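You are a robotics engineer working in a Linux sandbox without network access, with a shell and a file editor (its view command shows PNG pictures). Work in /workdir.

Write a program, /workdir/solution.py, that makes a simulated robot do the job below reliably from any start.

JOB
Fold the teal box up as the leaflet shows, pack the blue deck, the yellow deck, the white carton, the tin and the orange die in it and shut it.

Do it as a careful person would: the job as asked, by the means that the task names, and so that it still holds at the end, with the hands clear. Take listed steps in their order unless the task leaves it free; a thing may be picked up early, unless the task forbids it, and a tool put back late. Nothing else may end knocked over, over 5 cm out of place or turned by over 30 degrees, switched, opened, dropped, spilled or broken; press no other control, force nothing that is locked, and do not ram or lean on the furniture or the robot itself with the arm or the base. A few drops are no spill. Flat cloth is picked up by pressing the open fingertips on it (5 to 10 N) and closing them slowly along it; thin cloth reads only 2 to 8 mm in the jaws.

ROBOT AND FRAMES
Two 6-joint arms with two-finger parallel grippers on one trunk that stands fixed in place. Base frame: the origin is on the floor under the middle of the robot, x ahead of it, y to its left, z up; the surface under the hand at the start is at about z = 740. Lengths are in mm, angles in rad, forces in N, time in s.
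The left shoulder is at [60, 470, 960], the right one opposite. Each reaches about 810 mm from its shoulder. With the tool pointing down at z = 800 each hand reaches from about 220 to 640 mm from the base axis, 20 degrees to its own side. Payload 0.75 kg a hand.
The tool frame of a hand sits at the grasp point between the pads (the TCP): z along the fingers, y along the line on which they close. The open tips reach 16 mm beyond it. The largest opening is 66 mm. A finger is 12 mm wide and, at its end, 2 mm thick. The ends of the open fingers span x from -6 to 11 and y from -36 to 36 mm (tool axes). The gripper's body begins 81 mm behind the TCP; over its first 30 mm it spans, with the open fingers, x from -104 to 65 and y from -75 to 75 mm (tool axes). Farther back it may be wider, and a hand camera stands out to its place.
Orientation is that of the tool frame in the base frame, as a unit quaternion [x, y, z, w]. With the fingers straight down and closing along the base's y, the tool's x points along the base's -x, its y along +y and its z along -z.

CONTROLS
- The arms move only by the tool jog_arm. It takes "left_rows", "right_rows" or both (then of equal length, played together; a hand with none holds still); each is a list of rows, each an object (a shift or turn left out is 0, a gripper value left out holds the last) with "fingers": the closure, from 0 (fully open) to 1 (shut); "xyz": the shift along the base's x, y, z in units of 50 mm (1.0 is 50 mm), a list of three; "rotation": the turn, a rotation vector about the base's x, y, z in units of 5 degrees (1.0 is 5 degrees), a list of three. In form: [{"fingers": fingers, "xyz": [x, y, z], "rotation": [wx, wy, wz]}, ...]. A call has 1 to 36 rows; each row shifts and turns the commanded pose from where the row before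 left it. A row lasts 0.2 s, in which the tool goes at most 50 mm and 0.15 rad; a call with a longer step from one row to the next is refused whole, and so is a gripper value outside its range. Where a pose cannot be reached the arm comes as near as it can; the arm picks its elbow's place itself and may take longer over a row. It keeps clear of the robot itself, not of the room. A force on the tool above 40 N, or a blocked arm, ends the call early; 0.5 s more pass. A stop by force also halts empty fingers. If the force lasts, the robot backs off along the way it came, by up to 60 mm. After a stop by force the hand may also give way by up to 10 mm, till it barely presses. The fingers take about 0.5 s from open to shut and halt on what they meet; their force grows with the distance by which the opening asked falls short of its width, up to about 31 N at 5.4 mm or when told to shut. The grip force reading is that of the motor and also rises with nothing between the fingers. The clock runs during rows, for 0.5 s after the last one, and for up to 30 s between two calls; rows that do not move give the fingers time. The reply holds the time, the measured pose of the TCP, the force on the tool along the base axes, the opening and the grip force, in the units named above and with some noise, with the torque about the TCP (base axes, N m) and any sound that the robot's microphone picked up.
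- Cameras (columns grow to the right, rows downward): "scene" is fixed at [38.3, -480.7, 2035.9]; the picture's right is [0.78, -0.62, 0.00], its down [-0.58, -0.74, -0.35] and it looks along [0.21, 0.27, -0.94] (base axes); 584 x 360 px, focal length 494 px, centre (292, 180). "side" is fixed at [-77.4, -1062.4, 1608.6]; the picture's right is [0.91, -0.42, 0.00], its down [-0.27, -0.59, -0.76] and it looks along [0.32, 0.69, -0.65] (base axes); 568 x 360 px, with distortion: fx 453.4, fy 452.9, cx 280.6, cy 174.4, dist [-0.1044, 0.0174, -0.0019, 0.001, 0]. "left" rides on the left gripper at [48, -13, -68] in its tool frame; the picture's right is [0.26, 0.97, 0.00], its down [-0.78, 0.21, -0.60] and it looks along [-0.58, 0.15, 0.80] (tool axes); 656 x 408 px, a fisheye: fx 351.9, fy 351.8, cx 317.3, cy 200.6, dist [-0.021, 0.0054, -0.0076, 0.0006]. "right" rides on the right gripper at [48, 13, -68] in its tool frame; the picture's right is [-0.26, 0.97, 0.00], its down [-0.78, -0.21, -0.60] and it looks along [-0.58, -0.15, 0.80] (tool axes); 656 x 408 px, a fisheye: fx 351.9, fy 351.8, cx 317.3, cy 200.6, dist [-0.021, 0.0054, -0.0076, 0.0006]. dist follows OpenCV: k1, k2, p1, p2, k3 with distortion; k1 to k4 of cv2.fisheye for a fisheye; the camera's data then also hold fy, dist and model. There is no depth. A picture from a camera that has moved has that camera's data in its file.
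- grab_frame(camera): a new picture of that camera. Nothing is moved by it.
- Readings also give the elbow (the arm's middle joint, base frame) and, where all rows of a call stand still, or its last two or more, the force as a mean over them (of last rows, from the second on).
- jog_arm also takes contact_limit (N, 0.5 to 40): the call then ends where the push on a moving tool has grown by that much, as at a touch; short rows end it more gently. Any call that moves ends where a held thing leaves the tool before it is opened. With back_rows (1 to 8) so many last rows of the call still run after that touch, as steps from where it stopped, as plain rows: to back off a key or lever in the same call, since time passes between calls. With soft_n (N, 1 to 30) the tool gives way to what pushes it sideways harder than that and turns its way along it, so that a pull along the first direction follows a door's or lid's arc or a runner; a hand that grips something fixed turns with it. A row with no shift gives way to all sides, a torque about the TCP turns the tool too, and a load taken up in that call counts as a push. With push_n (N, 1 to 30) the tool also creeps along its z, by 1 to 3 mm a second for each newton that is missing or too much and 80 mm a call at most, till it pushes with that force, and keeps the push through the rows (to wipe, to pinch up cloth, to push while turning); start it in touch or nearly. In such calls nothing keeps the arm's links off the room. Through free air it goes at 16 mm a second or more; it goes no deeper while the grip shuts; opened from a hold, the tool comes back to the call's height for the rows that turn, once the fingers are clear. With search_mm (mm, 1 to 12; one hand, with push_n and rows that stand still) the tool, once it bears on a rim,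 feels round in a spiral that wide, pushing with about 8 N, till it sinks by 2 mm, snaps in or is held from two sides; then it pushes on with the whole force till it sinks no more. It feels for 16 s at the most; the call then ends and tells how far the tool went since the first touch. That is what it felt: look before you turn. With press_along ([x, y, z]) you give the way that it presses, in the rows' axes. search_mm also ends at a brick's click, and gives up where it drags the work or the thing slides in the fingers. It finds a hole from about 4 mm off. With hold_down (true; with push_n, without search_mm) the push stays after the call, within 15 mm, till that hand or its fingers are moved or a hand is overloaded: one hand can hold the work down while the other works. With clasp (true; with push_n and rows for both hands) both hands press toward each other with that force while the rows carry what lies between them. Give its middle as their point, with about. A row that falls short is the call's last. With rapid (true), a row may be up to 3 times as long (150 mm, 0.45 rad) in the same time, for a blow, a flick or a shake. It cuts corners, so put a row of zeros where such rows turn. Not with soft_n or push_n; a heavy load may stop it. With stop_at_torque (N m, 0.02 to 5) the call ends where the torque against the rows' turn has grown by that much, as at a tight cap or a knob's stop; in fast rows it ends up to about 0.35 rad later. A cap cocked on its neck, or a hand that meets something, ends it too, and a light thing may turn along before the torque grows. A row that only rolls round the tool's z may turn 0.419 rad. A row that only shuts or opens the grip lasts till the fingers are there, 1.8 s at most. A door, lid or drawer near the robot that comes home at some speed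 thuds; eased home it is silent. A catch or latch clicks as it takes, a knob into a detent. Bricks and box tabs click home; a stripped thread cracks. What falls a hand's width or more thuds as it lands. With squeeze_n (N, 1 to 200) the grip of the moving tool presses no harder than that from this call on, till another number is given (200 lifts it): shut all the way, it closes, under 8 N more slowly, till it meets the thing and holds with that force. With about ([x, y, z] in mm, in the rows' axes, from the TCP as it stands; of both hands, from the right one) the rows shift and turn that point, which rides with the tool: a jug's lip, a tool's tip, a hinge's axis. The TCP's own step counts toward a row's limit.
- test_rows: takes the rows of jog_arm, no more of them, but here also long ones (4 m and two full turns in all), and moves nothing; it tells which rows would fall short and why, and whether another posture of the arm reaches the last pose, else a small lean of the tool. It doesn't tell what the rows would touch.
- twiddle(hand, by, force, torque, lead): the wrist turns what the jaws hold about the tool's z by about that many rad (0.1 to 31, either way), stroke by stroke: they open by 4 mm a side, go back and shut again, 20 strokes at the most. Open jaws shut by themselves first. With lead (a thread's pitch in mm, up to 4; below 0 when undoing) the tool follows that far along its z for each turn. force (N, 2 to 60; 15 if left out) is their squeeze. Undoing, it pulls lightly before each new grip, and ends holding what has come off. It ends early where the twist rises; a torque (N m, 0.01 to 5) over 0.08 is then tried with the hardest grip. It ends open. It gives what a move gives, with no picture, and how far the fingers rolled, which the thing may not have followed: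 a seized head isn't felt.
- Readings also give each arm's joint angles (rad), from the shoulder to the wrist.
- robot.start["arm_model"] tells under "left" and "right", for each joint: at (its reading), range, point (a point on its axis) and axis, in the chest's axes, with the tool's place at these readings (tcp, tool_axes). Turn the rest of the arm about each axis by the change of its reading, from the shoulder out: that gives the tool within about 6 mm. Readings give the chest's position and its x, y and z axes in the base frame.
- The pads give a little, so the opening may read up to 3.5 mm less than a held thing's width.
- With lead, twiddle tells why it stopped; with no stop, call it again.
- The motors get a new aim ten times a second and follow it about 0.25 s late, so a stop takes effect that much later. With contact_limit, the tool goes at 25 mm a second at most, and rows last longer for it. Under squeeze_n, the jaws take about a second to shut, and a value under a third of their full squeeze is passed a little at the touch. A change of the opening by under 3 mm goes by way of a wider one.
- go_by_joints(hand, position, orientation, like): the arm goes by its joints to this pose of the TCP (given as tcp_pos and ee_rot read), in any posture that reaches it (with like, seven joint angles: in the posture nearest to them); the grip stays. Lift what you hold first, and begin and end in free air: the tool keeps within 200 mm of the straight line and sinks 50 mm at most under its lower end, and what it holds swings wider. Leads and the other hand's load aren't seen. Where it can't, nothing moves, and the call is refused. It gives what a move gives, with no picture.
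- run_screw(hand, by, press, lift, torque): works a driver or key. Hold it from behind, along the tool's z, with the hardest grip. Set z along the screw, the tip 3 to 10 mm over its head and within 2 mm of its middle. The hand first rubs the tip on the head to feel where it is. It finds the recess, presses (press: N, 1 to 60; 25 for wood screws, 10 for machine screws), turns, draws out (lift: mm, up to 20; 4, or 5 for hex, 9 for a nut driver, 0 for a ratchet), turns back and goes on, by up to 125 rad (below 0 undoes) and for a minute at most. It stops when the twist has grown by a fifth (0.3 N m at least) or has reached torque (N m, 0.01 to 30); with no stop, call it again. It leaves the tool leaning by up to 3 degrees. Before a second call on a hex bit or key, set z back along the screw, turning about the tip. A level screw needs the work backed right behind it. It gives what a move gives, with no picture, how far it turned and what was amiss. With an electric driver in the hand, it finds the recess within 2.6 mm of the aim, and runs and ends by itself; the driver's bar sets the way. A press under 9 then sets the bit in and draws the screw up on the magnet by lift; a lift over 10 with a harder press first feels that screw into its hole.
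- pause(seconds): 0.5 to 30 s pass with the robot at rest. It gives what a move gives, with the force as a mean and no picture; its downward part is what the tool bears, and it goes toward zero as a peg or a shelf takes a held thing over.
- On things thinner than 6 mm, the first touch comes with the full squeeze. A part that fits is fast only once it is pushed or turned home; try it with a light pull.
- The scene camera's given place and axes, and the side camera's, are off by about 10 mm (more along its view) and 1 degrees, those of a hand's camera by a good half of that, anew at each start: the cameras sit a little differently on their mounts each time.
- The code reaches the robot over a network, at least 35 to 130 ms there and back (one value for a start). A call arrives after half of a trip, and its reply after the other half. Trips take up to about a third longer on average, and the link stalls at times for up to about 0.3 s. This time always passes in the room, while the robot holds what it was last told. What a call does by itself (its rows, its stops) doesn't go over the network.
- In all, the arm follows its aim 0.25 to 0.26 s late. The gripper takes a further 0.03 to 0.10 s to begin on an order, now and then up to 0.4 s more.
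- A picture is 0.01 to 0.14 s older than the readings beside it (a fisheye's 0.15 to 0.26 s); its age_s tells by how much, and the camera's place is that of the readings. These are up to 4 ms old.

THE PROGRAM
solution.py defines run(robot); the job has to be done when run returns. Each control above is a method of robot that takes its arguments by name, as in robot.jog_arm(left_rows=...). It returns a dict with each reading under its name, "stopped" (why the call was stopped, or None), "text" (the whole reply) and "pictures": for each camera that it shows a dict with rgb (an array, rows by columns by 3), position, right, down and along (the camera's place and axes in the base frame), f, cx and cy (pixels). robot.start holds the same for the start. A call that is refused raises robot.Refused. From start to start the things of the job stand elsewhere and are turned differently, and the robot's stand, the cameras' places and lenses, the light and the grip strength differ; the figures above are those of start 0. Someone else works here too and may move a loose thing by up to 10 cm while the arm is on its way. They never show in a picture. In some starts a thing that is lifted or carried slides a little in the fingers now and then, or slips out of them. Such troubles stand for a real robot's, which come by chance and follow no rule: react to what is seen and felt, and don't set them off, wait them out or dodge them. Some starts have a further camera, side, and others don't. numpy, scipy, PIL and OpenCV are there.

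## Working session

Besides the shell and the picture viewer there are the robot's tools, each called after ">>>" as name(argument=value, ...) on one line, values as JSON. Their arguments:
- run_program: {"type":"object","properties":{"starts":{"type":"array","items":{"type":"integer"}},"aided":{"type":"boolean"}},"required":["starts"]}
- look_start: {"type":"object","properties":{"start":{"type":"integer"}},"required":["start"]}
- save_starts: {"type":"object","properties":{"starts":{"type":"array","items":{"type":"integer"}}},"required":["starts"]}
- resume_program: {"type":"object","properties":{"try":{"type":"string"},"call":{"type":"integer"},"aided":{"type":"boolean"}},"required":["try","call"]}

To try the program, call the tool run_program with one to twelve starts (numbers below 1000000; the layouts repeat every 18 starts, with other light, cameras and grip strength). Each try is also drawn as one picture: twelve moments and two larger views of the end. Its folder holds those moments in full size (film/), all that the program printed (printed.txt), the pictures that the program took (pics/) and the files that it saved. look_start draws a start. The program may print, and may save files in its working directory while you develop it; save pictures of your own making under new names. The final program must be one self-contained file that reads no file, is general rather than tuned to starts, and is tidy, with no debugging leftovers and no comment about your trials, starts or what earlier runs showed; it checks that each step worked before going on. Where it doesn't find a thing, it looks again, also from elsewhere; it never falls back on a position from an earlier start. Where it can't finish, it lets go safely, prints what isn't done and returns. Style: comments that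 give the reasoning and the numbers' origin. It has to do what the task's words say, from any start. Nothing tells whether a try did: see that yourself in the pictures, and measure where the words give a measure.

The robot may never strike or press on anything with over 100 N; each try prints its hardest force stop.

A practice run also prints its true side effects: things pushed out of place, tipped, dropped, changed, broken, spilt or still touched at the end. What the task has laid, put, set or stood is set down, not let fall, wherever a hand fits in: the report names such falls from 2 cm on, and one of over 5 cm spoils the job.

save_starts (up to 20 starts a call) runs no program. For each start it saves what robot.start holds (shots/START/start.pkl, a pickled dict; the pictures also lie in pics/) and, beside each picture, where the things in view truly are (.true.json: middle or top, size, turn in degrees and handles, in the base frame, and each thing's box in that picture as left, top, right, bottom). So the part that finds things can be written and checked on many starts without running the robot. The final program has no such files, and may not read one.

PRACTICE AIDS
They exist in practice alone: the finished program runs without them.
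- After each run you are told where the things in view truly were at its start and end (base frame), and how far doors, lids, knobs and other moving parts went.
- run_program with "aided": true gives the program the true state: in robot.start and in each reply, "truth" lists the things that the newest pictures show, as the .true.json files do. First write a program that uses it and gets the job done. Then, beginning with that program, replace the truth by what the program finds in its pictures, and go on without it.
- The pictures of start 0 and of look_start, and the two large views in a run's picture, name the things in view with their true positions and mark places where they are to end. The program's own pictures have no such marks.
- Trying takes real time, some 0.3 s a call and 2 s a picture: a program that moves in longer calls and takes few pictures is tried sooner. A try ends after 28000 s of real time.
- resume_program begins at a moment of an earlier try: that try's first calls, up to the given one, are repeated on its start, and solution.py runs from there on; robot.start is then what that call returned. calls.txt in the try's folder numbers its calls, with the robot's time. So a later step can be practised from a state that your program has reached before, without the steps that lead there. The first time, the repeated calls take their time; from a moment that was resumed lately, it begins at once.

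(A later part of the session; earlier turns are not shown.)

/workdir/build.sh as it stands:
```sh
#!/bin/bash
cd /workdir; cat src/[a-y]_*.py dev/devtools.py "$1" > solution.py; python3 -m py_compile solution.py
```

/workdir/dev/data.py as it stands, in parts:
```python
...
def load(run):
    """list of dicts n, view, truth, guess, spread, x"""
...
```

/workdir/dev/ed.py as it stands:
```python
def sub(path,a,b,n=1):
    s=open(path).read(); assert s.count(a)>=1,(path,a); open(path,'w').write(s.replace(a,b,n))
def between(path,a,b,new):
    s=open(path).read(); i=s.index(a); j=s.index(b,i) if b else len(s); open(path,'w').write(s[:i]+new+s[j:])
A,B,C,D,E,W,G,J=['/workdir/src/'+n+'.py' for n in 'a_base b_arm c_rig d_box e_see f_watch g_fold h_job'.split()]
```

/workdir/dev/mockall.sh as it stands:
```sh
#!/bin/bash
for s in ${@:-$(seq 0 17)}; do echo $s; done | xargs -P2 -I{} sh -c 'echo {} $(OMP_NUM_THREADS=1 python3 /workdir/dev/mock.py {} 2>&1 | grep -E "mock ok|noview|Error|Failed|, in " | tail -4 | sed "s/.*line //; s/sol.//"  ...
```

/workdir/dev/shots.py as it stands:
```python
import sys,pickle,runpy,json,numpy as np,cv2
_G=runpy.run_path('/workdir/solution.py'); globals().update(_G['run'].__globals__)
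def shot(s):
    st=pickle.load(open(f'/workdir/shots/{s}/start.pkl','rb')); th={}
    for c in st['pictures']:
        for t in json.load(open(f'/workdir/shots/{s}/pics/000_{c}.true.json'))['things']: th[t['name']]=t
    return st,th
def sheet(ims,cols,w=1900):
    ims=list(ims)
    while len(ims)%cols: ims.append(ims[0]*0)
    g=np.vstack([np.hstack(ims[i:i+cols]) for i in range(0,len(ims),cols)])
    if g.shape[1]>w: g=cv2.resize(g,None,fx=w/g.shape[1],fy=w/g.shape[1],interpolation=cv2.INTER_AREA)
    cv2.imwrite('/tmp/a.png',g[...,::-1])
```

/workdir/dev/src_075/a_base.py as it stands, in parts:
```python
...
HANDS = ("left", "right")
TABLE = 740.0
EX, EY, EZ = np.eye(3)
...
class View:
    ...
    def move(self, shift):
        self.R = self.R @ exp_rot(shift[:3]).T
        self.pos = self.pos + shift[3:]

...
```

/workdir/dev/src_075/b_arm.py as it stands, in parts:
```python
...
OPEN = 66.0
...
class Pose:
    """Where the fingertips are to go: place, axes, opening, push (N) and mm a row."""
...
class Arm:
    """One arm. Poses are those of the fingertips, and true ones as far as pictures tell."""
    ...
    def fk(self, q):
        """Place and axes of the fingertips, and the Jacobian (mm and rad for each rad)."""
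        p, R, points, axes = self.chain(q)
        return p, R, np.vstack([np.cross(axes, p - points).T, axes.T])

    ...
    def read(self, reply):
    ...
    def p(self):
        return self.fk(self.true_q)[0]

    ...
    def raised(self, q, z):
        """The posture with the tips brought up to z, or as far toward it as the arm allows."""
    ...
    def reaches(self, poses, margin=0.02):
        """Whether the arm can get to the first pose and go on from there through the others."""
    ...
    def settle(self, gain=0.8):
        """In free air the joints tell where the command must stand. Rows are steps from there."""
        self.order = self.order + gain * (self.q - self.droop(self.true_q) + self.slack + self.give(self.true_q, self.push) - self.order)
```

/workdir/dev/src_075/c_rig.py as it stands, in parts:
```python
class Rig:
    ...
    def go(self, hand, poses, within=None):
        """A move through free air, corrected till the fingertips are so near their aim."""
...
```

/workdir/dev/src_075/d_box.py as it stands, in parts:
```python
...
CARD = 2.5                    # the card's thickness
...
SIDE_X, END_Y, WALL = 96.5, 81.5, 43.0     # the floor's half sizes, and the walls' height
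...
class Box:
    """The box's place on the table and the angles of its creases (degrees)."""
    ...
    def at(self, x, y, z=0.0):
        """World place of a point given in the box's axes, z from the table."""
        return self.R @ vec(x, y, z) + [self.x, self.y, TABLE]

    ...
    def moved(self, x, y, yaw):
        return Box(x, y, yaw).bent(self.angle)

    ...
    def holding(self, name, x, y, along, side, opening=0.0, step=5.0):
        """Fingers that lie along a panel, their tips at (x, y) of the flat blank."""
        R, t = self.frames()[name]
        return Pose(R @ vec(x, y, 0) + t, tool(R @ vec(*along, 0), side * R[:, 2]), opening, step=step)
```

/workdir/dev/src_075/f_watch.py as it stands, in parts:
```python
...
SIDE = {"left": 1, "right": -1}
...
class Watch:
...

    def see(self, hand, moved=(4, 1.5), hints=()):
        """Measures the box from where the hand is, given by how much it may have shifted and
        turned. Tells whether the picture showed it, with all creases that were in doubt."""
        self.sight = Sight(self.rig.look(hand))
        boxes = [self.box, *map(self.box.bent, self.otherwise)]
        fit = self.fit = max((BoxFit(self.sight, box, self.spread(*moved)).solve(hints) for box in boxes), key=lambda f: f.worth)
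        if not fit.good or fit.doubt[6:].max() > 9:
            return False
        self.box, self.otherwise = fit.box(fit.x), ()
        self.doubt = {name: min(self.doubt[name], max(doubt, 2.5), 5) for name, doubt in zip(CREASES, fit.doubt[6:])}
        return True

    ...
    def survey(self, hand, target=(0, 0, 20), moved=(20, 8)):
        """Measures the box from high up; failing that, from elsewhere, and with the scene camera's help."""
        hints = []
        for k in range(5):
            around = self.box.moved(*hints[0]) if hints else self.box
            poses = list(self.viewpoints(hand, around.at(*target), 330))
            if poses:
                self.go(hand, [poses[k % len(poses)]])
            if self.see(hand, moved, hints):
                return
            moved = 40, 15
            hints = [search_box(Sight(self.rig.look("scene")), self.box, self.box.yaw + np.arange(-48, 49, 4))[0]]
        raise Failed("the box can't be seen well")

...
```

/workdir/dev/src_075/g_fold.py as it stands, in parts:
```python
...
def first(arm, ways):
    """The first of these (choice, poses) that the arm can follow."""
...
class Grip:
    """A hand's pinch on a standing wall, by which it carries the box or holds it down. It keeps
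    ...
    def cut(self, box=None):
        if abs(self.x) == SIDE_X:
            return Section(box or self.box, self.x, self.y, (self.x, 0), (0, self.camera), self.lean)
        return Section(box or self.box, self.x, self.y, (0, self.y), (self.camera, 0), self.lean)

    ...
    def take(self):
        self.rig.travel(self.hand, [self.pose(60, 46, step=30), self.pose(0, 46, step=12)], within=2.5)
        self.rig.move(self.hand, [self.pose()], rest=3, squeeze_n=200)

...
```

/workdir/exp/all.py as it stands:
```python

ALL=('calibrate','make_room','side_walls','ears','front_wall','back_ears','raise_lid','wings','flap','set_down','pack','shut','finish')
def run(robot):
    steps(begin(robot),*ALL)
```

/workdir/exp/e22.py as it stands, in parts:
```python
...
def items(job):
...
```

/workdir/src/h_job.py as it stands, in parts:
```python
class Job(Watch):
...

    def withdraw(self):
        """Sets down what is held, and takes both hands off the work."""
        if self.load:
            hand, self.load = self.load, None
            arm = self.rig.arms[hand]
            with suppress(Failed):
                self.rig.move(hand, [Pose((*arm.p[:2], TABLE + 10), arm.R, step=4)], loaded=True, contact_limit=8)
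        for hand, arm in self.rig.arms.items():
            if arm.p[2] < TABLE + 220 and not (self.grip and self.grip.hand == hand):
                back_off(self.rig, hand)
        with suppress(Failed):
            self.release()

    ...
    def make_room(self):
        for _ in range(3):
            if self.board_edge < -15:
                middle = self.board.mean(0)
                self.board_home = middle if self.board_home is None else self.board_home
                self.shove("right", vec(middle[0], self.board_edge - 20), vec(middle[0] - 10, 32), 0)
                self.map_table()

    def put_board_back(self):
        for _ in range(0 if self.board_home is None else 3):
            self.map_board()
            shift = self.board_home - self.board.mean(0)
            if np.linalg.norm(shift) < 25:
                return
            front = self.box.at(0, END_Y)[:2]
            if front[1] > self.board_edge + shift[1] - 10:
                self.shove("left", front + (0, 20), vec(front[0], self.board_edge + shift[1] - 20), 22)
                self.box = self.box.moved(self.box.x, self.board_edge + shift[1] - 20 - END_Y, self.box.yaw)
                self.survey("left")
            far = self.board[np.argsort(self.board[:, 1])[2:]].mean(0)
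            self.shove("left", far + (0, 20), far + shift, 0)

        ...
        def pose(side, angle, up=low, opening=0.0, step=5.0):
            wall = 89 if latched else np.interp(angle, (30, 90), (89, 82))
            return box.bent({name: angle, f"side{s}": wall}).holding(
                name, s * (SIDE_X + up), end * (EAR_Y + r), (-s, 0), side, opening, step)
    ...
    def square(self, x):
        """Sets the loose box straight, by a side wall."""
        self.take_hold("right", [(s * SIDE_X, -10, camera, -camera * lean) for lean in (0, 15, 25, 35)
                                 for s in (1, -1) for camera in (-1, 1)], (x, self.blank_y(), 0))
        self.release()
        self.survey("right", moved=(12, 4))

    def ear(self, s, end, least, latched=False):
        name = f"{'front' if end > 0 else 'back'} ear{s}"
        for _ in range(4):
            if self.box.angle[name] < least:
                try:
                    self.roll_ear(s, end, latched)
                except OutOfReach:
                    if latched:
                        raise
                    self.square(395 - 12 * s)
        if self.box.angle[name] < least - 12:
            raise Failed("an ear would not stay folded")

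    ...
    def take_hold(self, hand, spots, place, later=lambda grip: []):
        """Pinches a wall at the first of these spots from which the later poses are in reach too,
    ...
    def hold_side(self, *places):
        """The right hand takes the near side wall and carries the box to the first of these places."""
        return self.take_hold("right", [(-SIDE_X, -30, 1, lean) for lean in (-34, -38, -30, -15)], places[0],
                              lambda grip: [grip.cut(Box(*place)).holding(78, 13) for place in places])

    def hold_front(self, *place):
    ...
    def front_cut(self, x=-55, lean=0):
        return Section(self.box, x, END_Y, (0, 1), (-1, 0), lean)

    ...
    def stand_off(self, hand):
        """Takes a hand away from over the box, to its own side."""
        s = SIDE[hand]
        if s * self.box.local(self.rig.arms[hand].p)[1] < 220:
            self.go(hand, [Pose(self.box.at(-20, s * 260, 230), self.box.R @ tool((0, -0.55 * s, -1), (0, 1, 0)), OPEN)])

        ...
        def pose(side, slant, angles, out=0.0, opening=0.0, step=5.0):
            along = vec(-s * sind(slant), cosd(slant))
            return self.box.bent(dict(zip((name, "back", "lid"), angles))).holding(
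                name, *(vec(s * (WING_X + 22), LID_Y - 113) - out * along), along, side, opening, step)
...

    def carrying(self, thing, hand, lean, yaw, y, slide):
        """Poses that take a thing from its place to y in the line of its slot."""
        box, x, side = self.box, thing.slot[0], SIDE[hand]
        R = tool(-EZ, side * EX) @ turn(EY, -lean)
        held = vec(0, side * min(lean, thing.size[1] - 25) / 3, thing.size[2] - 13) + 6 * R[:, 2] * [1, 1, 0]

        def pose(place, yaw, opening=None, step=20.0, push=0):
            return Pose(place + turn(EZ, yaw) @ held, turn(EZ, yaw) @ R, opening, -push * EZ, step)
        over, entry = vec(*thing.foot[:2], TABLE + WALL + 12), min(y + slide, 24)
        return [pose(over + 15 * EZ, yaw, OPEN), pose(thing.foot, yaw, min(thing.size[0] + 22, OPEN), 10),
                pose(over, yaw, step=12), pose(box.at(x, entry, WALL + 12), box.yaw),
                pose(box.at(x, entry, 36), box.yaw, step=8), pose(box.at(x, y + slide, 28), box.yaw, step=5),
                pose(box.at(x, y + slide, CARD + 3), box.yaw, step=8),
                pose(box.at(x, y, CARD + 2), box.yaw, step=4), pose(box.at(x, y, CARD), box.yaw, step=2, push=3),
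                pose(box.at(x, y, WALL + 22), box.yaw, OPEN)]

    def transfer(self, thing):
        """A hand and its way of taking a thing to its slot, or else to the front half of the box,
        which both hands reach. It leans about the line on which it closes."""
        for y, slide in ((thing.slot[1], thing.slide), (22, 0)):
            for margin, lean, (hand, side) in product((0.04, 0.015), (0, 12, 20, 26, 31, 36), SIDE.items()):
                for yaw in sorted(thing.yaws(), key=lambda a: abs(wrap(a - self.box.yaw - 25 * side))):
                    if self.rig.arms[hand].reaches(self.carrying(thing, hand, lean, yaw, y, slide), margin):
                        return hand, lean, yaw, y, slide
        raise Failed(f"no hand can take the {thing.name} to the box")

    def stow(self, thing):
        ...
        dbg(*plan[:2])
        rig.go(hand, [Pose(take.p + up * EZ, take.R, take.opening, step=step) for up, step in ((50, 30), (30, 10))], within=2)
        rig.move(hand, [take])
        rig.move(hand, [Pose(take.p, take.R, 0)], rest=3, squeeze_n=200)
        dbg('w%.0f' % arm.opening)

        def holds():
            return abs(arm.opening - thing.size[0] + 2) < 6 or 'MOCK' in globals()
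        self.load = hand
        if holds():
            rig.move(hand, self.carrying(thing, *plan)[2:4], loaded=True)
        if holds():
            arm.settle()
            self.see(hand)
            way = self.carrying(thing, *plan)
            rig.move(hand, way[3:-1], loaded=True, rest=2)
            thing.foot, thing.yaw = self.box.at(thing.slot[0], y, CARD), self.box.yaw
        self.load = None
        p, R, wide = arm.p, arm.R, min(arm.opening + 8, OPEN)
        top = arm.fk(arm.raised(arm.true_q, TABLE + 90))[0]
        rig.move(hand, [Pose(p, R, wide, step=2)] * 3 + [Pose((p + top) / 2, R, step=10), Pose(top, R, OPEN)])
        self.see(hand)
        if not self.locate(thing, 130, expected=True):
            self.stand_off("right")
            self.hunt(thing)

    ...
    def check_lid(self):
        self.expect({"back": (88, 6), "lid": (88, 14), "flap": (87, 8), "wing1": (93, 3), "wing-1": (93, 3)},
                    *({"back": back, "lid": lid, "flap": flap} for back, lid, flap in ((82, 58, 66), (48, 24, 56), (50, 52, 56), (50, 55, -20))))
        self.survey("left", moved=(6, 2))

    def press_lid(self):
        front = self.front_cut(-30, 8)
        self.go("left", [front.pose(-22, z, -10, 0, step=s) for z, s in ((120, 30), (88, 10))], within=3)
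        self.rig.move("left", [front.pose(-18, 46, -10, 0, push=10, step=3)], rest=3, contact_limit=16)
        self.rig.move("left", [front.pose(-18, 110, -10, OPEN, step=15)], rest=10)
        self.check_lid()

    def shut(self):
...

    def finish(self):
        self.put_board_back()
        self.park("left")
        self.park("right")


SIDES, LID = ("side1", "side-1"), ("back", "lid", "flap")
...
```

```bash
cd /workdir; cat > /tmp/e2.py <<'EOF'
exec(open('/workdir/dev/ed.py').read())
sub(W,'def see(self, hand, moved=(4, 1.5), hints=()):','def see(self, hand, moved=(4, 1.5), hints=(), unsure=9):')
sub(W,'if not fit.good or fit.doubt[6:].max() > 9:','if not fit.good or fit.doubt[6:].max() > unsure:')
sub(W,'''        for k in range(5):
            around''','''        for k, unsure in enumerate((9, 9, 9, 15, 30, 30)):
            around''')
sub(W,'if self.see(hand, moved, hints):','if self.see(hand, moved, hints, unsure):')
sub(J,'''            if self.box.angle[name] < least:
                try:
''','''            if self.box.angle[name] < least:
                if s > 0 and not latched and self.box.x > 420:
                    self.square(383)
                try:
''')
sub(J,'''        return self.take_hold("right", [(-SIDE_X, -30, 1, lean) for lean in (-34, -38, -30, -15)], places[0],
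                              lambda grip: [grip.cut(Box(*place)).holding(78, 13) for place in places])
''','''        def take():
            return self.take_hold("right", [(-SIDE_X, -30, 1, lean) for lean in (-34, -38, -30, -15)], places[0],
                                  lambda grip: [grip.cut(Box(*place)).holding(78, 13) for place in places])
        try:
            return take()
        except OutOfReach:
            self.square(395)
            return take()
''')
# packing
sub(J,'''    def carrying(self, thing, hand, lean, yaw, y, slide):
        """Poses that take a thing from its place to y in the line of its slot."""
        box, x, side = self.box, thing.slot[0], SIDE[hand]
''','''    def carrying(self, thing, hand, lean, yaw, y, slide, farther=0):
        """Poses that take a thing from its place to y in the line of its slot."""
        x, side = thing.slot[0], SIDE[hand]
        box = self.box.moved(self.box.x, self.box.y - side * farther, self.box.yaw)
''')
sub(J,'''            for margin, lean, (hand, side) in product((0.04, 0.015), (0, 12, 20, 26, 31, 36), SIDE.items()):''',
'''            for (margin, farther), lean, (hand, side) in product(((0.04, 10), (0.015, 0)), (0, 12, 20, 26, 31, 36), SIDE.items()):''')
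sub(J,"self.carrying(thing, hand, lean, yaw, y, slide), margin):","self.carrying(thing, hand, lean, yaw, y, slide, farther), margin):")
sub(J,'''        self.load = hand
        if holds():
            rig.move(hand, self.carrying(thing, *plan)[2:4], loaded=True)
        if holds():
            arm.settle()
            self.see(hand)
            way = self.carrying(thing, *plan)
            rig.move(hand, way[3:-1], loaded=True, rest=2)
            thing.foot, thing.yaw = self.box.at(thing.slot[0], y, CARD), self.box.yaw
        self.load = None
''','''        self.load = hand, [way[2], Pose(take.p + 6 * EZ, take.R, step=8), Pose(take.p, take.R, push=-3 * EZ, step=2)]
        if holds():
            rig.move(hand, way[2:4], loaded=True)
        if holds():
            arm.settle()
            self.see(hand)
            way = self.carrying(thing, *plan)[3:]
            if arm.reaches(way, 0):
                rig.move(hand, way[:-1], loaded=True, rest=2)
                thing.foot, thing.yaw = self.box.at(thing.slot[0], y, CARD), self.box.yaw
            else:
                self.put_back()
        self.load = None
''')
sub(J,'''    def withdraw(self):
        """Sets down what is held, and takes both hands off the work."""
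        if self.load:
            hand, self.load = self.load, None
            arm = self.rig.arms[hand]
            with suppress(Failed):
                self.rig.move(hand, [Pose((*arm.p[:2], TABLE + 10), arm.R, step=4)], loaded=True, contact_limit=8)
''','''    def put_back(self):
        """Sets the thing in the hand down where it was taken from."""
        (hand, way), self.load = self.load, None
        arm = self.rig.arms[hand]
        top = arm.fk(arm.raised(arm.true_q, way[0].p[2]))[0]
        self.rig.move(hand, [Pose(top, arm.R, step=10), *way], loaded=True, rest=2)

    def withdraw(self):
        """Sets down what is held, and takes both hands off the work."""
        if self.load:
            with suppress(Failed):
                self.put_back()
''')
sub(J,'''    def finish(self):
        self.put_board_back()
''','''    def finish(self):
        if self.board_home is not None:
            self.put_board_back()
            self.check_lid()
            self.shut()
''')
sub(J,"for _ in range(0 if self.board_home is None else 3):","for _ in range(3):")
EOF
python3 /tmp/e2.py; ./build.sh exp/all.py; time dev/mockall.sh
```

```text
0 mock ok
1 mock ok
2 mock ok
3 mock ok
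4 mock ok
5 1005, in go 426, in travel raise Failed(f"the {hand} arm can't reach {first.p.round()}") Failed: the left arm can't reach [ 320. -147. 861.]
6 mock ok
7 mock ok
8 mock ok
9 mock ok
10 mock ok
11 mock ok
12 mock ok
13 mock ok
14 mock ok
15 mock ok
16 mock ok
17 mock ok
real	1m44.696s
user	3m23.672s
sys	0m1.078s
```

```bash
cd /workdir; cat > /tmp/e3.py <<'EOF'
exec(open('/workdir/dev/ed.py').read())
between(J,'    def press_lid(self):','    def shut(self):','''    def press_lid(self):
        front = self.front_cut(-30, 8)
        way = [front.pose(-22, 120, -10, 0, step=30), front.pose(-22, 88, -10, 0, step=10),
               front.pose(-18, 46, -10, 0, push=10, step=3), front.pose(-18, 110, -10, OPEN, step=15)]
        hand, other = HANDS if self.left.reaches(way) else HANDS[::-1]
        self.stand_off(other)
        self.go(hand, way[:2], within=3)
        self.rig.move(hand, way[2:3], rest=3, contact_limit=16)
        self.rig.move(hand, way[3:], rest=10)
        self.stand_off("right")
        self.check_lid()

''')
EOF
python3 /tmp/e3.py; cat dev/ed.py; grep -n "HANDS =" src/*.py; ./build.sh exp/all.py; dev/mockall.sh 5 6; cat > /tmp/t2.py <<'EOF'
# feasibility of square() and of the lid work at the near place
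exec(open('/workdir/dev/shots.py').read())
import itertools
st=shot(0)[0] if isinstance(shot(0),tuple) else shot(0)
R=Arm('right',pickle.load(open('/workdir/shots/0/start.pkl','rb')))
bad=[]
for x,y,yaw in itertools.product((335,370,420,460),(-245,-180,-110),(-35,0,35)):
    box=Box(x,y,yaw)
    spots=[(s * SIDE_X, -10, camera, -camera * lean) for lean in (0, 15, 25, 35) for s in (1, -1) for camera in (-1, 1)]
    place=(395,-190,0)
    try: first(R,((g,[g.pose(60),g.pose(),g.pose(box=Box(*place))]) for g in (Grip(None,'right',box,*sp) for sp in spots)))
    except OutOfReach: bad.append((x,y,yaw))
print(bad)
EOF
python3 /tmp/t2.py
```

```text
def sub(path,a,b,n=1):
    s=open(path).read(); assert s.count(a)>=1,(path,a); open(path,'w').write(s.replace(a,b,n))
def between(path,a,b,new):
    s=open(path).read(); i=s.index(a); j=s.index(b,i) if b else len(s); open(path,'w').write(s[:i]+new+s[j:])
A,B,C,D,E,W,G,J=['/workdir/src/'+n+'.py' for n in 'a_base b_arm c_rig d_box e_see f_watch g_fold h_job'.split()]
src/a_base.py:12:HANDS = ("left", "right")
5 mock ok
6 mock ok
[]
```

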